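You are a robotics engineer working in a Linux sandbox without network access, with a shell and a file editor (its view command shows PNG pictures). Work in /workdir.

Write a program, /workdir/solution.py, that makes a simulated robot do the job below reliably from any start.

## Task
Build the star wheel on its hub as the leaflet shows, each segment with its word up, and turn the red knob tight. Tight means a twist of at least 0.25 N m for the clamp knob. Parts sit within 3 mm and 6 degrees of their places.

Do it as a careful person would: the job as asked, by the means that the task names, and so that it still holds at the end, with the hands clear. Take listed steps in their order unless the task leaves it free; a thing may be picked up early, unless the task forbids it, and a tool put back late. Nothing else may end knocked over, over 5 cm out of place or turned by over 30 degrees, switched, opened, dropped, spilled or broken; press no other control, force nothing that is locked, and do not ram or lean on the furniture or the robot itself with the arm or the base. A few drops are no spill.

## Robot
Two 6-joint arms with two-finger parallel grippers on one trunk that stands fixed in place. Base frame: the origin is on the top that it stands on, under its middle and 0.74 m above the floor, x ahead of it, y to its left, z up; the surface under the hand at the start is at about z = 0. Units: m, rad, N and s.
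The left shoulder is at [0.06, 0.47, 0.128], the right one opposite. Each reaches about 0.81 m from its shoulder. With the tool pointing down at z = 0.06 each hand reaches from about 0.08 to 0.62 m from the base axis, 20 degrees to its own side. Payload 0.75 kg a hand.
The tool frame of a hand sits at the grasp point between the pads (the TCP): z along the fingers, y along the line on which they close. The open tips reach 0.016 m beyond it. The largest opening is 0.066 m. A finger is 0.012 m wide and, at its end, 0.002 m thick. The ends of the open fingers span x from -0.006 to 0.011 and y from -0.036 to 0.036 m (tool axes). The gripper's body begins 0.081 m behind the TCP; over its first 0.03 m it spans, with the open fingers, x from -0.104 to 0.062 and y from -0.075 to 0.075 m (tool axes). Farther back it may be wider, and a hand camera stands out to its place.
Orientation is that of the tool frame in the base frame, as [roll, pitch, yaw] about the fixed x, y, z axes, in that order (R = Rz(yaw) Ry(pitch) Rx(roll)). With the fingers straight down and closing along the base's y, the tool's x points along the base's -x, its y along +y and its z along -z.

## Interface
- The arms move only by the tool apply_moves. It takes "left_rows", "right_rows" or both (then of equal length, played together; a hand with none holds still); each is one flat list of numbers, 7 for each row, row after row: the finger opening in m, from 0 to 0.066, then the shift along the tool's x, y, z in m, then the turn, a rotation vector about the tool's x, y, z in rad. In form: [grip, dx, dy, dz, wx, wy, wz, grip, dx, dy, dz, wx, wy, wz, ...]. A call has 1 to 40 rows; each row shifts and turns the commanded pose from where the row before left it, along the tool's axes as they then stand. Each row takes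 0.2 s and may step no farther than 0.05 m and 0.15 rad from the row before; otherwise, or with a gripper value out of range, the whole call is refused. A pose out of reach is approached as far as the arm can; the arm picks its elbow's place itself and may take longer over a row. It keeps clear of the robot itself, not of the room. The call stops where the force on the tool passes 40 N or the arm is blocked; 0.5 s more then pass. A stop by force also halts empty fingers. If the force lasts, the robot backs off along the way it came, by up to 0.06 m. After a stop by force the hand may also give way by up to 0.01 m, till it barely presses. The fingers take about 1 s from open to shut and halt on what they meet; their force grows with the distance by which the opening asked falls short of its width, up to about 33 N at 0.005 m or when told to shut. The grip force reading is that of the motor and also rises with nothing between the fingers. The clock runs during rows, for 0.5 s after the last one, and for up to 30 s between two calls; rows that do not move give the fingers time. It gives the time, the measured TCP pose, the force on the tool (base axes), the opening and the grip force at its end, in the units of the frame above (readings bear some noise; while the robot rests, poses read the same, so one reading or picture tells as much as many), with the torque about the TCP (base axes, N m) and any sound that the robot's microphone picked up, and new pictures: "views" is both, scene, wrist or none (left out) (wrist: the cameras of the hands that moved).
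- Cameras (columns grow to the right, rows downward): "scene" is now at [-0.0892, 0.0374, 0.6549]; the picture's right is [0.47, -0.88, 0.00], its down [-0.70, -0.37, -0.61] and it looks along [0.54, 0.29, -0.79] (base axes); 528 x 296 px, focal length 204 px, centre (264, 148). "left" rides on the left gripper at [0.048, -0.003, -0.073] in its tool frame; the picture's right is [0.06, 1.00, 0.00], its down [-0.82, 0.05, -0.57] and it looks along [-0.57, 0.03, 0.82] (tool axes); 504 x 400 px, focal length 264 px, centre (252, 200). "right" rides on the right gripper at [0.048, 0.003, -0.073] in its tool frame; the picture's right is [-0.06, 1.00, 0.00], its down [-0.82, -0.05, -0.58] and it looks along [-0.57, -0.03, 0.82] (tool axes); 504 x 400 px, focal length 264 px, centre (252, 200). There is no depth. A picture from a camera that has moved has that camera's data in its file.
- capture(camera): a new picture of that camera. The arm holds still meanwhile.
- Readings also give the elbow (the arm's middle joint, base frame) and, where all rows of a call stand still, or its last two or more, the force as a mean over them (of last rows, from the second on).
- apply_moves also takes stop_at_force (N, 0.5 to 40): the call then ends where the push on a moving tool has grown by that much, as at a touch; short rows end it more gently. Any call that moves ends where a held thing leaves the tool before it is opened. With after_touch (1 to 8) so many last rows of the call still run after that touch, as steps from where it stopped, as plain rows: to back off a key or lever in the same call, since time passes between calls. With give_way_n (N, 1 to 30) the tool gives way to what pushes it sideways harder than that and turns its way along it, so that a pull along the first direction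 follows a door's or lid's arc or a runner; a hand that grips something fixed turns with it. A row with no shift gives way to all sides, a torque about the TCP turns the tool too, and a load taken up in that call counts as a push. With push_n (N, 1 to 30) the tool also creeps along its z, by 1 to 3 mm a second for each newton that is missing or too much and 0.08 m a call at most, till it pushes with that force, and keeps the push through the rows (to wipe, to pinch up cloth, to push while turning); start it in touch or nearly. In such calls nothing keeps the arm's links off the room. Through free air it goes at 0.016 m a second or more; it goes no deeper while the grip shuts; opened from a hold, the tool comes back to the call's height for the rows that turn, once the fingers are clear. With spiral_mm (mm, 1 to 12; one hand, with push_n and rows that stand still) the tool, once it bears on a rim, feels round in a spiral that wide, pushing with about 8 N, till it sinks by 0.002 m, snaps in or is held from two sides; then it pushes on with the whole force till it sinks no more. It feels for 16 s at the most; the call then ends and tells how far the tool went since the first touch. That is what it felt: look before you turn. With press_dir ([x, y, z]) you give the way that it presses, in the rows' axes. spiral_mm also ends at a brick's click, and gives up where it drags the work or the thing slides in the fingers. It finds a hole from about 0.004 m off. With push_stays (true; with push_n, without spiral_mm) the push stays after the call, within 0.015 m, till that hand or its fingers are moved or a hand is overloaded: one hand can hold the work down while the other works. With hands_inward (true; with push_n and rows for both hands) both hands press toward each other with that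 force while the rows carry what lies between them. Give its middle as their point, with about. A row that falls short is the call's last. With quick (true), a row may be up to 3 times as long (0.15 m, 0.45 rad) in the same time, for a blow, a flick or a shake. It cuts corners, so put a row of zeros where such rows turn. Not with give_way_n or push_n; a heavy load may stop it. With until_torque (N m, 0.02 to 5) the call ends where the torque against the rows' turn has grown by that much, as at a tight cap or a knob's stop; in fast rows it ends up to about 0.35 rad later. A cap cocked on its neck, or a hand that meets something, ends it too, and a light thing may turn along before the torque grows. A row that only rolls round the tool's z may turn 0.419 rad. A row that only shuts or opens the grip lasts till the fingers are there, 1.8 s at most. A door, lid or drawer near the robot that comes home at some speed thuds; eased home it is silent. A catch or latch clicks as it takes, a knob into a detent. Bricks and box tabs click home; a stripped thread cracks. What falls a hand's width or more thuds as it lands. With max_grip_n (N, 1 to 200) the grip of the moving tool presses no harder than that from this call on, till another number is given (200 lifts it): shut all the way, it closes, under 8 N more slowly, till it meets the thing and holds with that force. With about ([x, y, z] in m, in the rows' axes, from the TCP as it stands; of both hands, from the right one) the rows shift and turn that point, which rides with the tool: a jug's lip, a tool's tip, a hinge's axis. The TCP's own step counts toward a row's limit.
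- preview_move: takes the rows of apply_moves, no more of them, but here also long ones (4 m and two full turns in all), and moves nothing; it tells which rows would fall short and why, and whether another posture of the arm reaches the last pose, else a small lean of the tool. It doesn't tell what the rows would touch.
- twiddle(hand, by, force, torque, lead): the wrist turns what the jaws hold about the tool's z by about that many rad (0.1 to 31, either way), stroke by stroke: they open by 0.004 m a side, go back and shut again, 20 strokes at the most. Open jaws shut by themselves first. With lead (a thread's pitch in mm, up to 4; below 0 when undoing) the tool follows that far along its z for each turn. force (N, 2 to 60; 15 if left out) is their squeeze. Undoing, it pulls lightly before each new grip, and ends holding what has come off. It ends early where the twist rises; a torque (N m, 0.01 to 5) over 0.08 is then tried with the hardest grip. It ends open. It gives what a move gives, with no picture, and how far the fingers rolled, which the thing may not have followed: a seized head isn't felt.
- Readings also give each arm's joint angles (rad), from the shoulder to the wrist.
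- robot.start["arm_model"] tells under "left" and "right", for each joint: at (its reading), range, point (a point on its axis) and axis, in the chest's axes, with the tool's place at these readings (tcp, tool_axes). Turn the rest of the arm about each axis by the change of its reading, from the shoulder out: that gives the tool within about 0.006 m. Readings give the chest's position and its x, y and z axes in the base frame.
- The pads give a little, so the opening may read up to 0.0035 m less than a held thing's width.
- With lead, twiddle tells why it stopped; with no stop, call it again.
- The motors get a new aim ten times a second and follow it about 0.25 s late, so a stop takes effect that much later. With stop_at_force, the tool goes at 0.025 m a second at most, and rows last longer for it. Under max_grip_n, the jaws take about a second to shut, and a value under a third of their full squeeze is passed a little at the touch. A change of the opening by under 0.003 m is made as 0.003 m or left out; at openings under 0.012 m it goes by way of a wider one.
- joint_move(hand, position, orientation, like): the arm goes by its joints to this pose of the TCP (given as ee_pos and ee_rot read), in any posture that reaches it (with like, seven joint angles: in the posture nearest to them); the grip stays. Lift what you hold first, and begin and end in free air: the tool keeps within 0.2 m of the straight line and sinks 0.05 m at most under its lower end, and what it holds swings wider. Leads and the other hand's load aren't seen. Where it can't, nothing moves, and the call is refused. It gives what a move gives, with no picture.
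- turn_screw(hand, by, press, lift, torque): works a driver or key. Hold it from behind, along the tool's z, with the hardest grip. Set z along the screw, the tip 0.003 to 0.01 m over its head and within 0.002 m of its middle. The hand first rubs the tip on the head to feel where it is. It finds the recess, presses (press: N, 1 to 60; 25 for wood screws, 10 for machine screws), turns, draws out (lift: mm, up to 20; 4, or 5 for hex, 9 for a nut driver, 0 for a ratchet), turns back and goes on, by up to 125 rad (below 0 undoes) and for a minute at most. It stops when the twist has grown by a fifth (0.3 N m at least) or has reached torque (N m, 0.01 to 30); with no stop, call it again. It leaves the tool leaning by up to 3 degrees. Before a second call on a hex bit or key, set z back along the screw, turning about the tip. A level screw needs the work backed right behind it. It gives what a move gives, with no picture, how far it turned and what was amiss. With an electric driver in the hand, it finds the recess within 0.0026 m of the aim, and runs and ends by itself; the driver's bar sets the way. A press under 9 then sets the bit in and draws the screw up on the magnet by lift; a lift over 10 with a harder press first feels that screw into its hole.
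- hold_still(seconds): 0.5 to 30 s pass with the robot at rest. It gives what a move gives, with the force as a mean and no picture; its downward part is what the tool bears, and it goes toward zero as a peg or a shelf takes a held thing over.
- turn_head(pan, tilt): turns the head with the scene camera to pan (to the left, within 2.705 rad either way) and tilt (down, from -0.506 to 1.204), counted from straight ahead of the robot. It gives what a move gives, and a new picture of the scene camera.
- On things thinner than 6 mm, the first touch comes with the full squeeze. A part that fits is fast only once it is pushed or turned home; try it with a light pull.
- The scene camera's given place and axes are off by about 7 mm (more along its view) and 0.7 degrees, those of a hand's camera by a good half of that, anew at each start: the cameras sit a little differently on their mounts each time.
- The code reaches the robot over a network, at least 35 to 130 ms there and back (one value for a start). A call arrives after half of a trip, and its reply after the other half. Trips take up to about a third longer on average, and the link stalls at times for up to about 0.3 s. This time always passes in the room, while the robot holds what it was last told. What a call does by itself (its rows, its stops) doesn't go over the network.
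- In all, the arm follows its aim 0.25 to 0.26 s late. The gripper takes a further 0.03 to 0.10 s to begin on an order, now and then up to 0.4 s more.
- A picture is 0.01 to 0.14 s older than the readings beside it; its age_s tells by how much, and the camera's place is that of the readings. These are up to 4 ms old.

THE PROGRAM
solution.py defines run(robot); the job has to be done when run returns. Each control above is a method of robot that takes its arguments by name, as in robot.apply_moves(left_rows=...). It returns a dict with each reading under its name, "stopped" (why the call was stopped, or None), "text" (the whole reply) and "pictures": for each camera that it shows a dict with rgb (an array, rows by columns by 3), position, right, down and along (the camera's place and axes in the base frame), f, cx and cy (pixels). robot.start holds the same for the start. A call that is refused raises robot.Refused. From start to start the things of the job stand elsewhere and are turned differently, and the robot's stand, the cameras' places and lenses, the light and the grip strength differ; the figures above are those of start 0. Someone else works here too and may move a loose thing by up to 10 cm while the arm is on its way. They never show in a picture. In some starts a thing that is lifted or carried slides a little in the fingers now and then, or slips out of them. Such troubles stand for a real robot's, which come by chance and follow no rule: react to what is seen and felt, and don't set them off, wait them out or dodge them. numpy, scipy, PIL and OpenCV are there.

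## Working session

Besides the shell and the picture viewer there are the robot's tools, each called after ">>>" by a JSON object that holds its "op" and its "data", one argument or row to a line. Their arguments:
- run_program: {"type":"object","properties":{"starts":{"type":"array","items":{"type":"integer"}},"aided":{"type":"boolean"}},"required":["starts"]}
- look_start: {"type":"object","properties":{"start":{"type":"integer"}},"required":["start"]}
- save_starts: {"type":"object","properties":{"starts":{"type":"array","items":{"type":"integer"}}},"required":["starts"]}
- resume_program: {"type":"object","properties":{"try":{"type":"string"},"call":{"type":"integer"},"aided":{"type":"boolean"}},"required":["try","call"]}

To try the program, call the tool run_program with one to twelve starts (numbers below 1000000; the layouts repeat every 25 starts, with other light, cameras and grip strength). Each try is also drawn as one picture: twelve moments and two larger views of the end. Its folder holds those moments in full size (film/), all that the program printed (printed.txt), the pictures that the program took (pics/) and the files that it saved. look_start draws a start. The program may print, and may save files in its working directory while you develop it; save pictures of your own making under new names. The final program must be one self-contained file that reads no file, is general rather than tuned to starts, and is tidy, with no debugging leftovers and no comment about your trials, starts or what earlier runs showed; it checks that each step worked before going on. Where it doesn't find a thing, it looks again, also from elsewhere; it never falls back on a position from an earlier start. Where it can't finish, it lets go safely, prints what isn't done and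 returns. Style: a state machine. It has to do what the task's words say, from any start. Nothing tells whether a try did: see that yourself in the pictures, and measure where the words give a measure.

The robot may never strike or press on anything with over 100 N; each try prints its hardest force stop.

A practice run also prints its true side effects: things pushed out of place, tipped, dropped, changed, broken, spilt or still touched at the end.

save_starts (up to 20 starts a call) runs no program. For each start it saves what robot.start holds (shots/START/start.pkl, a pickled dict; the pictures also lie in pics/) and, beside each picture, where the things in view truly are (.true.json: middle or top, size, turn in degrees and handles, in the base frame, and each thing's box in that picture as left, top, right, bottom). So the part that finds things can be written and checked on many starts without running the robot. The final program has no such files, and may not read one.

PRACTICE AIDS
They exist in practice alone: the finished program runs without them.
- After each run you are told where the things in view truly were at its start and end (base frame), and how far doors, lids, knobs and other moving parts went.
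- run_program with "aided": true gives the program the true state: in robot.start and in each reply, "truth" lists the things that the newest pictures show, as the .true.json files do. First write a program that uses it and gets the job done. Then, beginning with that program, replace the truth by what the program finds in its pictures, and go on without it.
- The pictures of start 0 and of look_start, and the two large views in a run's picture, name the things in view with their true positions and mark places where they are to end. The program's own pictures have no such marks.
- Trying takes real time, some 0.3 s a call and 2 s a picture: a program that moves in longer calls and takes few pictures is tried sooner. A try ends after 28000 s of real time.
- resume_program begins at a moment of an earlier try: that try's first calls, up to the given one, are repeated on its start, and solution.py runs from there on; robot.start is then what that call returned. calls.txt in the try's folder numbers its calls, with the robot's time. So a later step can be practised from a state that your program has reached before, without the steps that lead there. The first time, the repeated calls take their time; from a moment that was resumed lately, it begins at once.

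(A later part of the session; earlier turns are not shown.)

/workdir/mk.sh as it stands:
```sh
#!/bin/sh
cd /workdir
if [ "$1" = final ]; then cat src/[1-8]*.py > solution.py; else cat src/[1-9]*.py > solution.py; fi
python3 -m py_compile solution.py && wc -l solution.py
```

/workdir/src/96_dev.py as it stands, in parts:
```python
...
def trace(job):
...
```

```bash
        hand.release(hand.grip.opening if upright else OPEN)
        self.next_place = None
        thing = self.bench.add(kind, place) if upright else self.bench.add_spot(kind, xy)
        thing.measured, thing.fetched = upright, True
        hand.shift(moved(self.arm.tool, dz=0.05), 0.01)
        return State.CHOOSE

''')
sub('60_bench.py','        self.add(kind, flat(*(xy - MIDDLE','        return self.add(kind, flat(*(xy - MIDDLE')
sub('80_job.py','self.next_place = flat(*(self.arm.tool @ hand.load)[:2, 3], 0)','self.next_place = self.origin')
sub('80_job.py','''self.hand.look_at(bench.hub, pose(rot_z(turn)) @ self.arm.tool)''','''self.hand.look_at(bench.hub, pose(rot_z(turn)) @ self.arm.tool, also=[(kind, slot_pose(slot, RELEASE[kind]))])''')
sub('80_job.py','''        print(f"The {NAMES[kind]} isn't on the hub.")
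''','''        print(f"The {NAMES[kind]} isn't on the hub.")
        self.suspect_fall(kind, bench.centre(bench.hub)[:2])
        self.troubles += 1
''')
sub('80_job.py','self.hand.look_at(self.bench.hub, hand_pose((0, 0, 0), yaw))','self.hand.look_at(self.bench.hub, hand_pose((0, 0, 0), yaw), also=[("knob", slot_pose(0, KNOB_START))])')
sub('80_job.py','''            self.bench.seated.pop()
        return None''','''            self.bench.seated.pop()
            self.suspect_fall("knob", self.bench.centre(self.bench.hub)[:2])
        return None''')
sub('80_job.py','''        elif arm.grip == 0:
            self.next_place = None
            hand.release(min(OPEN, max(arm.width + 0.01, 0.03)))
        hand.rise(SAFE_HEIGHT)
''','''        elif arm.grip == 0:
            if hand.kind:
                self.suspect_fall(hand.kind, middle(hand.kind, arm.tool @ hand.load)[:2])
            self.next_place = None
            hand.release(min(OPEN, max(arm.width + 0.01, 0.03)))
        hand.rise(max(SAFE_HEIGHT, hand.headroom))
''')

# ---- dev: deliberate drops
sub('96_dev.py','def run(robot):\n    robot=Logged(robot);job=Job(robot);trace(job)','''DROP_RATE=0.0
def saboteur(job):
    rng=np.random.default_rng(int(abs(job.robot.start['pictures']['scene']['position'][0])*1e6)%100000+SEED)
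    insert=job.insert;done=set()
    def g():
        hand,arm,bench=job.hand,job.arm,job.bench
        key=len(bench.seated)
        if key not in done and hand.kind in DROP_KINDS:
            done.add(key)
            if rng.random()<DROP_RATE:
                for _ in range(200):
                    a,b=middle(hand.kind,job.origin)[:2],bench.centre(bench.hub)[:2]
                    xy=a+(b-a)*rng.uniform(0,1.0)+rng.normal(size=2)*0.015
                    T=over(hand.kind,hand.load,hand_pose((0,0,0),rng.uniform(-PI,PI),rng.normal()*0.5,rng.normal()*0.25),xy)
                    T=moved(T,dz=rng.uniform(0.05,0.17))
                    if hand.fits(T,0.022) and xy[1]>0.03: break
                hand.go(T);w=arm.width
                print('DROP',hand.kind,middle(hand.kind,T@hand.load).round(3))
                arm.set_grip(min(OPEN,w+0.012));arm.set_grip(0.0)
                raise Trouble('dropped on purpose')
        return insert()
    job.insert=g
SEED=0;DROP_KINDS=SEAT
def run(robot):
    robot=Logged(robot);job=Job(robot);saboteur(job);trace(job)''')
sub('96_dev.py',"f'{job.move.thing.kind} cost","f'{job.move.thing.kind} askew {None if job.move.thing.askew is None else job.move.thing.askew[2].round(3)} cost")
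sub('96_dev.py',"' '.join(t.kind[0].upper() if t.measured else t.kind[0] for t","' '.join((t.kind[0].upper() if t.measured else t.kind[0])+'*'*(t.askew is not None) for t")
sub('96_dev.py',"    job.bench.observe=watched\n","""    job.bench.observe=watched
    locate=Finder.locate
    def spy(self,xy):
        T=locate(self,xy);FINDS.append((self.kind,[(v.picture_index,v.camera,v.free) for v in self.views],self.bodies,xy,T));return T
    Finder.locate=spy
    look=job.arm.look
    def look2():
        v=look();v.picture_index=len(LOG)-1;return v
    job.arm.look=look2
""")
sub('96_dev.py',"FAILS=[]","FAILS=[];FINDS=[]")
sub('96_dev.py',"        pickle.dump(FAILS,open('fails.pkl','wb'))\n","        pickle.dump(FAILS,open('fails.pkl','wb'));pickle.dump(FINDS,open('finds.pkl','wb'))\n")
EOF
python3 /tmp/e.py && ./mk.sh && python3 -m pyflakes solution.py 2>/dev/null | head; cat > /tmp/g.py <<'EOF'
exec(open('/workdir/tools/common.py').read())
def lying(kind,R):
    T=pose(R);return moved(T,*(-middle(kind,T)[:2]),-heights_of(kind,T).min())
for kind,name,R in (('spacer','outer',rot_y(PI/2)),('spacer','inner',rot_y(-PI/2)),('spacer','radial',rot_x(PI/2)@rot_z(-0.727-PI)),('spacer','outer20',rot_y(PI/2)@rot_z(0.35)),
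   ('knob','side',rot_y(np.radians(108))),('knob','down',rot_y(PI)),('green','flip',rot_x(PI)),('white','flip',rot_x(PI)),('white','lean',rot_x(0.3)),('green','lean',rot_y(0.4)),('green','steep',rot_x(1.0)),('white','stand',rot_y(-PI/2)),('hub','side',rot_y(1.75))):
    T=lying(kind,R);t=time.time();G=askew_grips(kind,T)
    print(kind,name,round(disorder(kind,T),2),len(G),f'{time.time()-t:.1f}s',[(round(float(g.cost),2),round(float(g.width)*1000),int(np.degrees(np.arccos(-(T@g.tool)[2,2]))),round(float(leans(kind,inverse(g.tool),g.opening)[0][0]),2)) for g in G[:5]])
EOF
python3 /tmp/g.py
```

```text
2357 solution.py
spacer outer 1.57 44 0.1s [(0.31, 59, 40, 0.0), (0.31, 59, 40, 0.0), (0.34, 60, 29, 0.09), (0.34, 60, 29, 0.09), (0.36, 59, 50, 0.0)]
spacer inner 1.57 48 0.1s [(0.31, 59, 40, 0.0), (0.31, 59, 40, 0.0), (0.34, 60, 29, 0.09), (0.34, 60, 29, 0.09), (0.36, 60, 50, 0.0)]
spacer radial 2.02 24 0.0s [(1.59, 28, 0, 1.59), (1.59, 28, 0, 1.59), (1.64, 28, 10, 1.59), (1.64, 28, 10, 1.59), (1.66, 28, 10, 1.61)]
spacer outer20 1.78 26 0.1s [(1.21, 62, 20, 0.52), (1.21, 62, 20, 0.52), (1.57, 28, 0, 1.57), (1.57, 28, 0, 1.57), (1.62, 28, 10, 1.57)]
knob side 1.88 48 0.1s [(0.26, 41, 40, 0.05), (0.3, 41, 50, 0.03), (0.31, 41, 50, 0.05), (0.35, 41, 59, 0.03), (0.38, 41, 29, 0.23)]
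knob down 3.14 792 1.9s [(1.6, 57, 50, 1.13), (1.6, 57, 50, 1.13), (1.6, 57, 50, 1.13), (1.6, 57, 50, 1.13), (1.6, 57, 50, 1.13)]
green flip 3.14 48 0.1s [(1.67, 36, 40, 1.22), (1.72, 36, 50, 1.22), (1.79, 36, 29, 1.4), (1.8, 36, 19, 1.57), (1.85, 36, 40, 1.4)]
white flip 3.14 39 0.1s [(1.67, 52, 40, 1.22), (1.72, 52, 50, 1.22), (1.79, 52, 29, 1.4), (1.85, 52, 40, 1.4), (1.92, 52, 19, 1.57)]
white lean 0.48 43 0.1s [(0.42, 52, 17, 0.0), (0.42, 52, 17, 0.0), (0.44, 52, 19, 0.09), (0.44, 52, 19, 0.09), (0.49, 52, 26, 0.09)]
green lean 0.4 42 0.1s [(0.12, 37, 0, 0.12), (0.16, 37, 0, 0.04), (0.18, 35, 10, 0.12), (0.18, 36, 10, 0.12), (0.23, 35, 19, 0.12)]
green steep 1.5 128 0.2s [(0.81, 19, 24, 0.09), (0.86, 18, 26, 0.09), (0.86, 18, 26, 0.09), (0.92, 18, 31, 0.09), (0.92, 18, 31, 0.09)]
white stand 1.57 124 0.2s [(0.36, 52, 29, 0.09), (0.4, 55, 10, 0.35), (0.42, 52, 40, 0.09), (0.42, 52, 40, 0.09), (0.44, 54, 0, 0.44)]
hub side 1.75 4 1.0s [(0.99, 19, 21, 0.36), (0.99, 19, 21, 0.36), (0.99, 19, 21, 0.36), (0.99, 19, 21, 0.36)]
```

```bash
cd /workdir && sed -i 's/^DROP_RATE=.*/DROP_RATE=0.7/' src/96_dev.py && ./mk.sh
```

```text
2357 solution.py
```

>>> {"op": "run_program", "data": {
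  "starts": [2,3],
  "aided": true
}}

```text
start 2: the program ran to its end; ended at 983 s after 667 calls; force stops 0; side effects: vi valve green was pushed out of place; picture: runs/022_start2/film.png
truly, at the start (base frame, m): star wheel hub middle [0.306, 0.22, 0.046], turned -110.0 degrees; green star segment middle [0.287, 0.525, 0.007], turned -7.0 degrees; spacer block middle [0.204, 0.212, 0.014], turned -85.0 degrees; white star segment middle [0.138, -0.02, 0.006], turned 84.0 degrees; green star segment middle [0.043, 0.18, 0.007], turned -69.0 degrees; spacer block middle [0.175, 0.109, 0.014], turned -70.0 degrees; white star segment middle [0.272, -0.003, 0.006], turned -67.0 degrees; green star segment middle [0.321, 0.403, 0.007], turned -157.0 degrees; spacer block middle [0.434, 0.204, 0.014], turned -94.0 degrees; white star segment middle [0.395, 0.015, 0.006], turned -96.0 degrees; clamp knob middle [0.194, 0.389, 0.018], turned 112.0 degrees; valve island leaflet middle [0.566, -0.452, 0.133], turned -90.0 degrees; solenoid coil middle [0.296, -0.268, 0.015], turned -90.0 degrees; fittings block middle [0.332, -0.698, 0.01], turned -90.0 degrees; solenoid coil middle [0.296, -0.208, 0.015], turned -90.0 degrees; blue valve middle [0.192, -0.268, 0.013], turned -90.0 degrees
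truly, at the end (base frame, m): star wheel hub middle [0.307, 0.22, 0.046], turned -110.0 degrees; green star segment middle [0.269, 0.234, 0.029], turned -110.0 degrees; spacer block middle [0.204, 0.235, 0.02], turned 93.0 degrees; white star segment middle [0.138, -0.02, 0.006], turned 84.0 degrees; green star segment middle [0.314, 0.18, 0.029], turned 10.0 degrees; spacer block middle [0.279, 0.231, 0.05], turned -110.0 degrees; white star segment middle [0.273, -0.004, 0.006], turned -67.0 degrees; green star segment middle [0.338, 0.247, 0.029], turned 130.0 degrees; spacer block middle [0.312, 0.19, 0.05], turned 10.0 degrees; white star segment middle [0.395, 0.015, 0.006], turned -96.0 degrees; clamp knob middle [0.194, 0.389, 0.018], turned 112.0 degrees; valve island leaflet middle [0.566, -0.452, 0.133], turned -90.0 degrees; solenoid coil middle [0.296, -0.268, 0.015], turned -90.0 degrees; fittings block middle [0.332, -0.698, 0.01], turned -90.0 degrees; solenoid coil middle [0.296, -0.208, 0.015], turned -90.0 degrees; blue valve middle [0.192, -0.268, 0.013], turned -90.0 degrees
42: DROP green [0.321 0.396 0.121]
44: INSERT: dropped on purpose
106: GRASP: the fingers met something on their way down
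179: DROP green [0.299 0.417 0.138]
181: INSERT: dropped on purpose
200: REACH: the hand met something
668: Not done: 1 x spacer not on the hub.
668: Not done: 3 x white segment not on the hub.
668: Not done: 1 x knob not on the hub.
668: Not done: the knob isn't tight.

start 3: the program ran to its end; ended at 1256 s after 897 calls; force stops 0; side effects: none; picture: runs/022_start3/film.png
truly, at the start (base frame, m): star wheel hub middle [0.349, 0.173, 0.046], turned 113.0 degrees; green star segment middle [0.265, 0.49, 0.007], turned 79.0 degrees; spacer block middle [0.186, 0.198, 0.014], turned -28.0 degrees; white star segment middle [0.195, 0.087, 0.006], turned 170.0 degrees; green star segment middle [0.384, 0.427, 0.007], turned 88.0 degrees; spacer block middle [0.277, 0.296, 0.014], turned 12.0 degrees; white star segment middle [0.354, -0.001, 0.006], turned -86.0 degrees; green star segment middle [0.505, 0.432, 0.007], turned 109.0 degrees; spacer block middle [0.427, 0.306, 0.014], turned 163.0 degrees; white star segment middle [0.484, -0.029, 0.006], turned -99.0 degrees; clamp knob middle [0.525, 0.227, 0.018], turned 93.0 degrees; solenoid coil middle [0.396, -0.268, 0.015], turned -90.0 degrees; valve island leaflet middle [0.666, -0.452, 0.133], turned -90.0 degrees; blue valve middle [0.292, -0.268, 0.013], turned -90.0 degrees; fittings block middle [0.432, -0.698, 0.01], turned -90.0 degrees; pressure gauge middle [0.46, -0.733, 0.039], turned -90.0 degrees
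truly, at the end (base frame, m): star wheel hub middle [0.427, 0.137, 0.046], turned 117.0 degrees; green star segment middle [0.426, 0.096, 0.029], turned -2.0 degrees; white star segment middle [0.425, 0.096, 0.07], turned -3.0 degrees; white star segment middle [0.393, 0.16, 0.07], turned -123.0 degrees; green star segment middle [0.393, 0.159, 0.029], turned -122.0 degrees; white star segment middle [0.464, 0.155, 0.07], turned 117.0 degrees; clamp knob middle [0.427, 0.137, 0.094], turned -173.0 degrees; solenoid coil middle [0.396, -0.268, 0.015], turned -90.0 degrees; valve island leaflet middle [0.666, -0.452, 0.133], turned -90.0 degrees; blue valve middle [0.292, -0.268, 0.013], turned -90.0 degrees; fittings block middle [0.432, -0.698, 0.01], turned -90.0 degrees; pressure gauge middle [0.46, -0.733, 0.039], turned -90.0 degrees; solenoid coil middle [0.396, -0.208, 0.015], turned -90.0 degrees; red valve middle [0.292, -0.208, 0.013], turned -90.0 degrees; solenoid coil middle [0.396, -0.148, 0.015], turned -90.0 degrees; green valve middle [0.292, -0.148, 0.013], turned -90.0 degrees
34: The hub is no longer where it was.
61: DROP green [0.42  0.197 0.141]
63: INSERT: dropped on purpose
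156: DROP green [0.42  0.147 0.133]
158: INSERT: dropped on purpose
244: DROP green [0.401 0.227 0.163]
663: INSERT: no free way to a place
707: DROP knob [0.522 0.223 0.114]
709: INSERT: dropped on purpose
898: The star wheel is built and its knob is tight.
```

```bash
cd /workdir && cat > tools/tr.sh <<'EOF'
#!/bin/sh
# brief trace
grep -v -E "^    (word|enter|then|seen \(|stroke|askew|observe failed)|REACH|VERIFY|INSERT $|RECOVER|dropped on purpose" /workdir/runs/$1/trace.txt | sed -e 's/np.float64//g' -e 's/cpu=0\.. //' | cut -c1-${2:-130}
EOF
chmod +x tools/tr.sh; tools/tr.sh 022_start2 | tail -n +11 | head -90
```

```text
[23] t=53 CALIBRATE [0.4 0.4 0.6] [  0.  -2.  -4.   1. -16. -33.   0.  12.   1.  25.   7.   0.   0.   3.  -3.   0.  -2.   2.] doub
[37] t=63 GRASP green askew None cost 0.00 fetch False w 0.0348 slide [-2.  0.  1. -3. -4. -3.]
DROP green [0.321 0.396 0.121]
[49] t=78 SEARCH S K G S S W G W W H g
[51] t=82 INSPECT S K G S S W G W W H G
[60] t=98 GRASP green askew None cost 0.00 fetch False w 0.0348 slide [-2.  0.  2.  3. -1. -1.]
[105] t=141 GRASP green askew [-0.006  0.001 -1.     0.014] cost 1.67 fetch True w 0.0496 slide None
GRASP: the fingers met something on their way down
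[117] t=162 GRASP green askew [-0.     0.003 -1.     0.014] cost 1.73 fetch True w 0.037 slide [ 1. -2. -1. -4. -5. 21.]
[122] t=176 PARK 
[129] t=180 INSPECT S K G S S W W W H G
[138] t=191 GRASP green askew None cost 0.00 fetch False w 0.0344 slide [ -2.  -0.  -0.   4. -11.   3.]
[171] t=226 GRASP green askew None cost 0.30 fetch False w 0.0337 slide [  1.   0.  -2. -12. -10.  -6.]
DROP green [0.299 0.417 0.138]
[186] t=239 SEARCH S K S S W W W H g
[188] t=242 INSPECT S K S S W W W H G
[214] t=278 GRASP green askew [-0.002 -0.008 -1.     0.014] cost 1.98 fetch True w 0.037 slide [ 1. -1. -1. -0. -0.  7.]
[218] t=291 PARK 
    located green 0.94 [0.362  0.3609 0.0328] [ 0.9999 -0.0024  0.0098]
[225] t=316 cpu=4.4 INSPECT S K S S W W W H G*
[241] t=330 GRASP green askew [ 1.    -0.003  0.006 -0.009] cost 0.24 fetch True w 0.037 slide [-1. -0.  1. -6. 16.  1.]
[245] t=341 PARK 
[252] t=344 INSPECT S K S S W W W H G
[264] t=356 GRASP green askew [-0.001  0.003 -1.     0.014] cost 1.72 fetch True w 0.0381 slide [ -1.   0.   0. -13.  -3.  -4.]
[269] t=370 PARK 
[276] t=372 INSPECT S K S S W W W H G
[285] t=386 GRASP green askew None cost 0.00 fetch False w 0.0344 slide [ -0.   0.  -0.  -4. -11.  -2.]
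[318] t=422 GRASP spacer askew None cost 0.00 fetch False w 0.0263 slide [ 0.  1.  0.  5. -1.  4.]
DROP spacer [0.398 0.187 0.141]
[330] t=439 SEARCH K S S W W W H s
    located spacer 0.7 [0.395  0.1296 0.0191] [-0.9998 -0.0166 -0.0115]
[332] t=460 cpu=5.8 INSPECT K S S W W W H S*
The spacer is no longer where it was.
[345] t=477 SEARCH K S S W W W H s
    located spacer 0.51 [0.3949 0.1297 0.0187] [-0.9971  0.0126  0.0749]
[348] t=500 cpu=4.5 INSPECT K S S W W W H
[358] t=507 SEARCH K S S W W W H s
    located spacer 0.27 [ 0.2766 -0.1451  0.0803] [-0.6524  0.6193 -0.4368]
[361] t=525 cpu=3.6 INSPECT K S S W W W H
[371] t=532 SEARCH K S S W W W H s
[373] t=546 cpu=1.8 INSPECT K S S W W W H
[383] t=553 SEARCH K S S W W W H s
    located spacer 0.56 [0.3941 0.1301 0.0186] [-0.998  -0.0032 -0.0626]
[386] t=576 cpu=4.1 INSPECT K S S W W W H
[396] t=582 SEARCH K S S W W W H s
    located spacer 0.34 [ 0.2708 -0.1502  0.0903] [0.4667 0.0448 0.8833]
[399] t=600 cpu=3.9 INSPECT K S S W W W H
[409] t=607 SEARCH K S S W W W H s
[411] t=621 cpu=2.0 INSPECT K S S W W W H
[421] t=628 SEARCH K S S W W W H s
    located spacer 0.59 [ 0.208  -0.1613  0.0966] [-0.2405  0.5947 -0.7671]
[424] t=641 cpu=3.2 INSPECT K S S W W W H
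[434] t=650 SEARCH K S S W W W H s
    located spacer 0.87 [0.3948 0.1295 0.0155] [ 1.      0.0012 -0.007 ]
[437] t=673 cpu=4.2 INSPECT K S S W W W H S*
[457] t=690 GRASP spacer askew [ 1.    -0.     0.007 -0.016] cost 0.32 fetch True w 0.0607 slide [    1.    -0.    27. -3139.    -
[463] t=704 PARK 
[477] t=717 GRASP spacer askew None cost 0.00 fetch False w 0.0 slide [0. 0. 0. 0. 0. 0.]
GRASP: lifting was stopped
[485] t=727 SEARCH K S W W W H S s
[487] t=730 INSPECT K S W W W H S S
[496] t=741 GRASP spacer askew None cost 0.00 fetch False w 0.0266 slide [  0.   2.   0.   3.  -3. -48.]
[539] t=782 GRASP spacer askew None cost 0.00 fetch False w 0.0263 slide [  0.   1.   0.   5.  -5. -19.]
DROP spacer [0.28  0.242 0.172]
[551] t=797 SEARCH K W W W H S s
    located spacer 0.85 [0.2081 0.2347 0.0212] [ 0.6624 -0.7491  0.006 ]
[553] t=820 cpu=3.5 INSPECT K W W W H S S*
[570] t=836 GRASP spacer askew None cost 0.00 fetch False w 0.0266 slide [  0.   1.   1.  -4.  -5. -11.]
INSERT: a move ended early: stopped in row 6 (left hand): the held thing left the tool; the commanded pose is now the measured one
[583] t=849 SEARCH K W W W H S* s
    located spacer 0.29 [0.2335 0.0524 0.022 ] [0.2883 0.0424 0.9566]
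[585] t=873 cpu=6.8 INSPECT K W W W H S*
[595] t=881 SEARCH K W W W H S* s
    located spacer 0.88 [0.2343 0.0526 0.0218] [ 0.9408 -0.2112 -0.2651]
[597] t=907 cpu=6.9 INSPECT K W W W H S* S*
[614] t=921 GRASP spacer askew [ 0.944  0.205  0.26  -0.012] cost 0.43 fetch True w 0.0607 slide [ 2. -0.  0. -4. -3.  4.]
[618] t=933 PARK 
[633] t=947 GRASP spacer askew None cost 0.00 fetch False w 0.0263 slide [  0.   2.  -0.  22.   4. -70.]
Not done: 1 x spacer not on the hub.
Not done: 3 x white segment not on the hub.
Not done: 1 x knob not on the hub.
Not done: the knob isn't tight.
[666] t=983 GIVE_UP 
  note 197 apply_moves ["left hand out of reach, approached as far as the arm can: row 1 (row 1: the arm would meet the robot's bo
  note 199 apply_moves ["left hand out of reach, approached as far as the arm can: row 1 (row 1: the arm would meet the robot's bo
  note 202 apply_moves ['the left upper arm leant on something, up to 11 N']
  note 203 apply_moves ['the left upper arm leant on something, up to 13 N']
  note 479 apply_moves ['stopped in row 5 (left hand): the held thing left the tool; the commanded pose is now the measured one']
  note 577 apply_moves ['stopped in row 6 (left hand): the held thing left the tool; the commanded pose is now the measured one']
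```

```bash
cd /workdir; wc -l src/*.py; ls; cat mk.sh; cat src/96_dev.py
```

```text
   155 src/10_math.py
   169 src/20_shapes.py
   149 src/30_vision.py
    80 src/35_spots.py
   128 src/37_askew.py
    89 src/40_world.py
    88 src/45_room.py
   147 src/50_arm.py
   191 src/60_bench.py
    72 src/65_scene.py
   121 src/68_grips.py
   164 src/70_hand.py
   171 src/75_planner.py
   124 src/78_fitting.py
   415 src/80_job.py
    18 src/95_debug.py
    76 src/96_dev.py
  2357 total
__pycache__
exp
mk.sh
pics
runs
shots
solution.py
src
src_v0
src_v1
src_v2
start0
tools
view
#!/bin/sh
cd /workdir
if [ "$1" = final ]; then cat src/[1-8]*.py > solution.py; else cat src/[1-9]*.py > solution.py; fi
python3 -m py_compile solution.py && wc -l solution.py
def latest_truth():
    for n,kw,r in LOG[::-1]:
        if r.get('truth'): return [(kind_of(t['name']),t['centre'],t['yaw'],t['tilt']) for t in r['truth'] if kind_of(t['name'])]
    return []
import builtins, copy
TRACE=open('trace.txt','w');BRIEF=[];FAILS=[];FINDS=[]
def print(*a):
    builtins.print(*a,file=TRACE,flush=True)
    s=' '.join(map(str,a))
    if not s.startswith((' ','[')): BRIEF.append(f'{len(LOG)}: {s[:110]}')
def trace(job):
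    for st in State:
        name=st.name.lower()
        if hasattr(job,name):
            def g(f=getattr(job,name),st=st):
                t0=time.process_time();n0=len(LOG)
                try:
                    r=f();return r
                finally:
                    if st is not State.CHOOSE or time.process_time()-t0>1.5:
                        x=''
                        if st.name in ('GRASP','DRAG'): x=f'{job.move.thing.kind} askew {None if job.move.thing.askew is None else job.move.thing.askew[2].round(3)} cost {job.move.cost:.2f} fetch {job.move.place is not None} w {job.arm.width} slide {None if job.hand.kind is None else (to_step(job.hand.grip.tool@job.hand.load)*1000).round(0)}'
                        if st in (State.INSPECT,State.SEARCH): x=' '.join((t.kind[0].upper() if t.measured else t.kind[0])+'*'*(t.askew is not None) for t in job.bench.things)
                        if st is State.CALIBRATE: x=f'{(np.sqrt(np.diag(job.survey.covariance)[12:15])*1000).round(1)} {(job.survey.errors*1000).round(0)} doubt {job.room.doubt}'
                        print(f"[{n0}] t={job.arm.reply['clock']:.0f} cpu={time.process_time()-t0:.1f} {st.name} {x}")
            setattr(job,name,g)
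    observe=job.bench.observe
    def watched(view,thing,*a,**k):
        S,B=job.survey,job.bench
        snap=(len(LOG)-1,S.errors.copy(),list(S.places),list(S.sightings),S.covariance.copy(),[dict(vars(t),tried=[]) for t in B.things],list(B.seated),B.things.index(thing),view.joints,view.free,a,k)
        r=observe(view,thing,*a,**k)
        if r is False: FAILS.append(snap);print('    observe failed',len(FAILS)-1,len(LOG)-1,thing.kind,snap[5][snap[7]]['measured'])
        return r
    job.bench.observe=watched
    locate=Finder.locate
    def spy(self,xy):
        T=locate(self,xy);FINDS.append((self.kind,[(v.picture_index,v.camera,v.free) for v in self.views],self.bodies,xy,T));return T
    Finder.locate=spy
    look=job.arm.look
    def look2():
        v=look();v.picture_index=len(LOG)-1;return v
    job.arm.look=look2
DROP_RATE=0.7
def saboteur(job):
    rng=np.random.default_rng(int(abs(job.robot.start['pictures']['scene']['position'][0])*1e6)%100000+SEED)
    insert=job.insert;done=set()
    def g():
        hand,arm,bench=job.hand,job.arm,job.bench
        key=len(bench.seated)
        if key not in done and hand.kind in DROP_KINDS:
            done.add(key)
            if rng.random()<DROP_RATE:
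                for _ in range(200):
                    a,b=middle(hand.kind,job.origin)[:2],bench.centre(bench.hub)[:2]
                    xy=a+(b-a)*rng.uniform(0,1.0)+rng.normal(size=2)*0.015
                    T=over(hand.kind,hand.load,hand_pose((0,0,0),rng.uniform(-PI,PI),rng.normal()*0.5,rng.normal()*0.25),xy)
                    T=moved(T,dz=rng.uniform(0.05,0.17))
                    if hand.fits(T,0.022) and xy[1]>0.03: break
                hand.go(T);w=arm.width
                print('DROP',hand.kind,middle(hand.kind,T@hand.load).round(3))
                arm.set_grip(min(OPEN,w+0.012));arm.set_grip(0.0)
                raise Trouble('dropped on purpose')
        return insert()
    job.insert=g
SEED=0;DROP_KINDS=SEAT
def run(robot):
    robot=Logged(robot);job=Job(robot);saboteur(job);trace(job)
    try: job.run()
    finally:
        for i,(n,kw,r) in enumerate(LOG):
            e=[l for l in extra(r) if l and n!='start' and 'torque grew' not in l and 'changed by as much' not in l]
            if e: print('  note',i,n,e)
        builtins.print('\n'.join(BRIEF[:6]+BRIEF[6:][-4:]))
        pickle.dump(LOG,open('log.pkl','wb'))
        pickle.dump(FAILS,open('fails.pkl','wb'));pickle.dump(FINDS,open('finds.pkl','wb'))
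        pickle.dump((job.survey.errors,job.survey.places,job.bench.seated),open('state.pkl','wb'))
```

```bash
cd /workdir; cat src/80_job.py
```

```text
# ---------------------------------------------------------------- the job

State = enum.Enum("State", "PREPARE CHOOSE SEARCH INSPECT CALIBRATE REACH GRASP DRAG PARK INSERT VERIFY "
                           "SCREW TIGHTEN FINISH RECOVER GIVE_UP DONE")
REST = np.array([0.0, -0.55, 1.45, 0.0, 1.9, 0.0])
FALLEN_HEIGHT = 0.155
TIGHT, ENOUGH = 0.4, 0.32
NAMES = {"hub": "hub", "green": "green segment", "spacer": "spacer", "white": "white segment", "knob": "knob"}


class Job:
    """The state machine.  Each state has a method of its name, which returns the next state."""
    MOST_STEPS, MOST_TROUBLES, MOST_SEARCHES = 300, 25, 8

    def __init__(self, robot):
        self.robot, self.survey, self.room = robot, Survey(), Room()
        self.arm, self.bench = Arm(robot, self.survey), Bench(self.survey)
        self.scene, self.hand = Scene(self.arm, self.bench, self.room), Hand(self.arm, self.bench, self.room)
        self.planner = Planner(self.hand)
        self.views = self.searches = self.troubles = 0
        self.calibrated = self.tight = False
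        self.empty_spots, self.suspects, self.free_twists = [], [], []
        self.move = self.next_place = self.origin = self.released = self.knob = None

    def run(self):
        state = State.PREPARE
        for step in itertools.count():
            if state is State.DONE:
                return
            if step > self.MOST_STEPS or self.troubles > self.MOST_TROUBLES:
                state = State.GIVE_UP
            try:
                state = getattr(self, state.name.lower())()
            except (Trouble, self.robot.Refused) as trouble:
                print(f"{state.name}: {trouble}")
                self.troubles += 1
                state = State.RECOVER

    def prepare(self):
        """Takes both arms out of the scene camera's way and finds the furniture."""
        if self.robot.start["right_ee_pos"][1] > -0.35:
            self.robot.joint_move(hand="right", position=[0.3, -0.47, 0.25], orientation=[PI, 0.0, PI])
        self.robot.turn_head(pan=0.5, tilt=0.92)
        self.scene.find_furniture(self.scene.look())
        self.hand.travel(REST)
        self.scene.find_furniture(self.scene.look())
        return State.CHOOSE

    def choose(self):
        bench, planner = self.bench, self.planner
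        kind = bench.next_kind()
        if self.room.wall is None:
            return State.PREPARE
        if any(not thing.measured for thing in bench.things):
            return State.PARK if self.hand.kind else State.INSPECT
        if not self.missing():
            self.searches, self.hand.headroom, self.suspects, self.empty_spots = 0, 0.0, [], []
        elif self.searches < self.MOST_SEARCHES:
            return State.SEARCH
        if self.hand.kind:
            fits = self.hand.kind == kind and self.next_place is None and bench.hub and planner.slot_for_load() is not None
            return State.INSERT if fits else State.PARK
        self.hand.headroom = 0.0
        if bench.hub is None:
            return State.GIVE_UP
        if not self.calibrated:
            return State.CALIBRATE
        if self.released:
            return State.VERIFY
        if kind is None:
            return State.FINISH if self.tight else State.SCREW
        self.move = planner.next_move(kind)
        return State.REACH if self.move.thing else State.GIVE_UP

    # ------------------------------------------------------------ finding things

    def missing(self):
        lacking = {kind: self.bench.count_missing(kind) - (kind == self.hand.kind) for kind in NEEDED}
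        if self.released:
            lacking[self.released[0]] -= 1
        return {kind: count for kind, count in lacking.items() if count > 0}

    def search(self):
        """Looks for missing things: by the scene camera, and by turns from above with the hand camera."""
        self.searches += 1
        if self.searches % 4 == 0:
            self.empty_spots.clear()
        self.hand.rise(SAFE_HEIGHT)
        self.hand.travel(REST)
        if self.note_spots(self.scene.look()):
            return State.CHOOSE
        if self.hand.kind:
            return State.PARK
        for turn, bearing in itertools.product((0, 2.4, -2.4), (-0.2, -0.7, -1.2)):
            tool = hand_pose((*(SHOULDER[:2] + polar(0.3, bearing)), 0.22), bearing + turn, 0.15)
            if self.hand.fits(tool, 0.022):
                self.hand.go(tool)
                if self.note_spots(self.arm.look()):
                    break
        return State.CHOOSE

    def note_spots(self, view):
        known = len(self.bench.things)
        kinds = ["hub"] if self.bench.seated and "hub" in self.missing() else list(self.missing())
        for kind, xy in self.scene.spots(view, kinds, self.suspects):
            if kind in self.missing() and not any(kind == k and length(xy - spot) < 0.025 for k, spot in self.empty_spots):
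                self.bench.add_spot(kind, xy)
        return len(self.bench.things) > known

    def study(self, thing, slanting=False):
        """Measures a thing and those round it, each time from another side, which also calibrates the arm."""
        self.views += 1
        yaw = heading(self.bench.centre(thing) - SHOULDER) + (-1, 0, 1)[self.views % 3] * (1.9 if slanting else 1.3)
        like = hand_pose((0, 0, 0), yaw, 0.25 * (self.views % 2) * (not slanting))
        found, view = self.hand.look_at(thing, like, Hand.AIMS[4:5] if slanting else Hand.AIMS if thing.measured else Hand.AIMS[1::3])
        for other in self.bench.things:
            if other is not thing:
                self.bench.observe(view, other, self.hand.carried(self.arm.tool))
        return found, view

    def inspect(self):
        """Measures a thing that is known only roughly, upright or not, or forgets it if it isn't there."""
        bench = self.bench
        thing = min((thing for thing in bench.things if not thing.measured),
                    key=lambda thing: (thing.kind != "green", -bench.centre(thing)[1]))
        xy, views = bench.centre(thing)[:2], []
        try:
            while not thing.measured and len(views) < 5:
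                views.append(self.study(thing, slanting=len(views) >= 2)[1])
            if not thing.measured and len(bench.members(thing)) == 1:
                for view in views:
                    view.camera = self.survey.tool(view.joints) @ self.survey.mount()
                T = Finder(thing.kind, views[1:], bench.bodies(thing)).locate(xy)
                if T is not None:
                    bench.set_place(thing, T)
        finally:
            if not thing.measured or bench.is_double(thing):
                bench.things.remove(thing)
                self.empty_spots.append((thing.kind, xy))
        if thing in bench.things and bench.hub and bench.slot_of(thing) is not None:
            self.released = (thing.kind, bench.slot_of(thing))
            bench.things.remove(thing)
        return State.CHOOSE

    def calibrate(self):
        """Looks at the hub from more sides, till the hand camera's seat is known well."""
        for count in range(8):
            if count >= 3 and np.diag(self.survey.covariance)[12:15].max() < 0.0008 ** 2:
                break
            if self.study(self.bench.hub)[0] is False:
                return self.lose(self.bench.hub)
        self.hand.travel(REST)
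        self.scene.align(self.scene.look())
        self.calibrated = True
        return State.CHOOSE

    def lose(self, *things):
        for thing in things:
            print(f"The {NAMES[thing.kind]} is no longer where it was.")
            self.suspects.append((thing.kind, self.bench.centre(thing)[:2]))
            self.bench.things.remove(thing)
        self.hand.rise(SAFE_HEIGHT)
        return State.CHOOSE

    def suspect_fall(self, kind, xy):
        """A part may lie anywhere round a point now, also on top of the hub."""
        self.suspects += [(kind, xy)] + [(kind, self.bench.centre(hub)[:2]) for hub in self.bench.of_kind("hub")]
        self.hand.headroom = FALLEN_HEIGHT

    # ------------------------------------------------------------ carrying things

    def reach(self):
        """Brings the fingers just above a thing, and measures it anew on the way."""
        (_, thing, grip, _), arm, bench, hand = self.move, self.arm, self.bench, self.hand
        thing.tried.append(grip)
        arm.grip, planned = OPEN, bench.place(thing)
        if hand.look_at(thing, grip.on(planned))[0] is False:
            return self.lose(thing)
        vanished = self.scene.vanished()
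        if vanished:
            return self.lose(*vanished)
        T = bench.place(thing)
        if abs(T[2, 2] - planned[2, 2]) > 0.1 or not self.planner.can_take(T, grip, bench.in_the_way(thing), 0.002):
            return State.CHOOSE
        above = min(heights_of(thing.kind, T).max() - apply(grip.on(T), finger_points(grip.opening))[:, 2].min(), 0.04)
        arm.grip = grip.opening
        hand.go(grip.on(T, above + 0.028))
        hand.shift(grip.on(T, above + 0.006), 0.008)
        if bench.observe(arm.look(), thing, least=0.1) is False:
            return self.lose(thing)
        if length(to_step(inverse(grip.on(T)) @ grip.on(bench.place(thing))) / (1, 1, 1, 50, 50, 50)) > 0.005:
            hand.rise(SAFE_HEIGHT)
            return State.CHOOSE
        arm.settle(grip.on(bench.place(thing), above + 0.004), within=0.001)
        return State.GRASP if grip.width else State.DRAG

    def grasp(self):
        (_, thing, grip, place), arm, hand = self.move, self.arm, self.hand
        tool = grip.on(self.bench.place(thing))
        if hand.shift(tool, 0.004, stop_at_force=15):
            raise Trouble("the fingers met something on their way down")
        arm.settle(tool, within=0.0012, tries=3)
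        hand.take(thing.kind, grip)
        self.next_place, self.origin = place, self.bench.place(thing) if thing.askew is None else place
        self.bench.things.remove(thing)
        lifted = [moved(arm.tool, dz=dz) for dz in (0.045, 0.07, 0.095)]
        if hand.shift(next((T for T in lifted if hand.fits(T, 0.007)), lifted[0]), 0.01):
            raise Trouble("lifting was stopped")
        hand.check_load(arm.look())
        return State.CHOOSE

    def drag(self):
        """Slides a flat part to where the hand can take it."""
        (_, thing, grip, place), arm, hand = self.move, self.arm, self.hand
        hand.shift(grip.on(self.bench.place(thing)), 0.002, stop_at_force=10)
        thing.measured, thing.fetched = False, True
        self.bench.renew(thing, place)
        stop = hand.shift(arm.tool, bearing=8) or hand.shift(grip.on(place), 0.008, bearing=8)
        print("    drag", arm.force)
        arm.relax()
        if stop or hand.shift(moved(arm.tool, dz=0.045), 0.01):
            raise Trouble("dragging was stopped")
        return State.CHOOSE

    def park(self):
        """Puts down what the hand holds, where it can be taken better.  If it can't be set down upright, it is
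        set down leaning that way, and looked at again."""
        hand, kind = self.hand, self.hand.kind
        near = self.origin if self.next_place is None else self.next_place
        place, tool = self.planner.place_for_load(near, self.scene.strange_places(hand.carried(self.arm.tool)))
        upright, xy = disorder(kind, place) < 0.02, middle(kind, place)[:2]
        hand.go(moved(tool, dz=0.04))
        hand.check_load(self.arm.look())
        tool = over(kind, hand.load, tool, xy)
        hand.shift(moved(tool, dz=0.006), 0.008, stop_at_force=12)
        hand.shift(tool, 0.003, stop_at_force=8)
        hand.release(hand.grip.opening if upright else OPEN)
        self.next_place = None
        thing = self.bench.add(kind, place) if upright else self.bench.add_spot(kind, xy)
        thing.measured, thing.fetched = upright, True
        hand.shift(moved(self.arm.tool, dz=0.05), 0.01)
        return State.CHOOSE

    # ------------------------------------------------------------ putting parts on the hub

    def insert(self):
        bench, hand, kind = self.bench, self.hand, self.hand.kind
        fitting = Fitting(hand, self.planner.slot_for_load())
        found, view = hand.look_at(bench.hub, fitting.tool(0.1))
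        hand.check_load(view)
        if found is False:
            return self.lose(bench.hub)
        fitting.slot = self.planner.slot_for_load()
        if fitting.slot is None:
            return State.PARK
        hand.go(fitting.tool(ENTRY[kind] + HOVER))
        for offset in Fitting.OFFSETS:
            hand.shift(fitting.tool(ENTRY[kind] + 0.006), 0.008)
            view = self.arm.look()
            hand.check_load(view)
            if bench.observe(view, bench.hub, hand.carried(self.arm.tool), least=0.1) is False:
                return self.lose(bench.hub)
            if not fitting.is_near():
                hand.rise(SAFE_HEIGHT)
                return State.CHOOSE
            self.released = (kind, fitting.slot)
            if fitting.enter(offset):
                fitting.slide_down()
                hand.release(min(OPEN, self.arm.width + SLACK[kind]))
                hand.rise(SAFE_HEIGHT)
                return State.VERIFY
        self.next_place = self.origin
        raise Trouble(f"the {NAMES[kind]} doesn't go onto the hub")

    def verify(self):
        """Checks that the part that was let go sits in its place, and presses it down if it hangs on the pins."""
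        bench, (kind, slot) = self.bench, self.released
        self.arm.grip = OPEN
        bench.renew(bench.hub)
        for turn in (0, 0.8, -0.8):
            bench.seated.append(self.released)
            try:
                found, view = self.hand.look_at(bench.hub, pose(rot_z(turn)) @ self.arm.tool, also=[(kind, slot_pose(slot, RELEASE[kind]))])
            finally:
                bench.seated.pop()
            if not (found or bench.observe(view, bench.hub)):
                continue
            seen = bench.height_on_hub(view, kind, KNOB_TURNS if kind == "knob" else [slot])
            print("    seen", seen)
            if seen and (kind == "knob" or seen[0] < SEAT[kind] + 0.002):
                bench.seated.append(self.released)
                self.released = None
                return State.CHOOSE
            if seen:
                self.troubles += 1
                Fitting(self.hand, slot).press_home(kind, seen[0])
                return State.CHOOSE
        if found is False and self.scene.vanished():
            return self.lose(*self.scene.vanished())
        print(f"The {NAMES[kind]} isn't on the hub.")
        self.suspect_fall(kind, bench.centre(bench.hub)[:2])
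        self.troubles += 1
        self.released = None
        return State.CHOOSE

    # ------------------------------------------------------------ the knob

    def measure_knob(self):
        """The knob's height and slot on the thread; None if the hub or the knob isn't seen."""
        for turn in (0, 0.8, -0.8):
            yaw = heading(self.bench.centre(self.bench.hub) - SHOULDER) + turn
            self.bench.renew(self.bench.hub)
            found, view = self.hand.look_at(self.bench.hub, hand_pose((0, 0, 0), yaw), also=[("knob", slot_pose(0, KNOB_START))])
            seen = found and self.bench.height_on_hub(view, "knob", KNOB_TURNS)
            print("    knob", found, seen)
            if seen:
                return seen
        if not found:
            self.lose(self.bench.hub)
        else:
            self.bench.seated.pop()
            self.suspect_fall("knob", self.bench.centre(self.bench.hub)[:2])
        return None

    def screw(self):
        """Turns the knob down its thread, stroke by stroke, till the twist rises."""
        seen = self.measure_knob()
        if seen is None:
            return State.CHOOSE
        self.knob = KnobTurner(self.hand, *seen)
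        self.knob.approach()
        for _ in range(int((seen[0] - SEAT["knob"]) / THREAD_PITCH * 1.5) + 3):
            self.knob.grasp()
            stopped = self.knob.stroke()
            twist = None if stopped else self.arm.twist()
            print("    stroke", self.knob.height, stopped, twist, self.arm.force)
            if stopped or twist > self.friction() + 0.2:
                return State.TIGHTEN
            self.free_twists.append(twist)
        raise Trouble("the knob doesn't get tight")

    def friction(self):
        """What the wrist's own friction adds to the twist."""
        return float(np.clip(np.median(self.free_twists), 0, 0.2)) if self.free_twists else 0.08

    def tighten(self):
        """Bears down, so that the hub stays put on the mat, and turns on in small steps."""
        self.knob.grasp()
        twists = []
        for _ in range(30):
            self.arm.roll(0.04)
            twists.append(self.arm.twist() - self.friction())
            if twists[-1] > TIGHT or (len(twists) > 5 and min(twists[-5:]) > ENOUGH):
                self.tight = True
                break
        print("    twists", np.round(twists, 2))
        self.knob.let_go()
        self.hand.rise(SAFE_HEIGHT + 0.01)
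        self.troubles += not self.tight
        return State.CHOOSE

    def finish(self):
        """Checks that the knob is down on the wheel, and takes the hand away."""
        seen = self.measure_knob()
        if seen is None:
            return State.CHOOSE
        if seen[0] > SEAT["knob"] + 0.002:
            self.tight = False
            raise Trouble("the knob isn't down on the wheel")
        self.hand.travel(REST)
        print("The star wheel is built and its knob is tight.")
        return State.DONE

    # ------------------------------------------------------------ when things go wrong

    def recover(self):
        """Finds out whether the hand still holds its part, and takes it up into the open."""
        arm, hand = self.arm, self.hand
        if "out of reach" in arm.reply["text"]:
            self.room.guard = min(self.room.guard + 0.005, 0.02)
        arm.read(self.robot.hold_still(seconds=1.0))
        arm.relax()
        if hand.holds():
            self.released = None
        elif arm.grip == 0:
            if hand.kind:
                self.suspect_fall(hand.kind, middle(hand.kind, arm.tool @ hand.load)[:2])
            self.next_place = None
            hand.release(min(OPEN, max(arm.width + 0.01, 0.03)))
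        hand.rise(max(SAFE_HEIGHT, hand.headroom))
        if hand.kind is None:
            arm.set_grip(OPEN)
        return State.CHOOSE

    def give_up(self):
        """Puts down what is held, takes the hand away and tells what isn't done."""
        steps = [self.park] * self.hand.holds() + [self.hand.put_down_here, lambda: self.hand.rise(SAFE_HEIGHT),
                                                   lambda: self.hand.travel(REST)]
        for step in steps if self.room.wall is not None else ():
            try:
                step()
            except (Trouble, self.robot.Refused) as trouble:
                print(f"GIVE_UP: {trouble}")
        for kind in SEAT:
            if self.bench.count_seated(kind) < NEEDED[kind]:
                print(f"Not done: {NEEDED[kind] - self.bench.count_seated(kind)} x {NAMES[kind]} not on the hub.")
        if not self.tight:
            print("Not done: the knob isn't tight.")
        return State.DONE


def run(robot):
    Job(robot).run()
```

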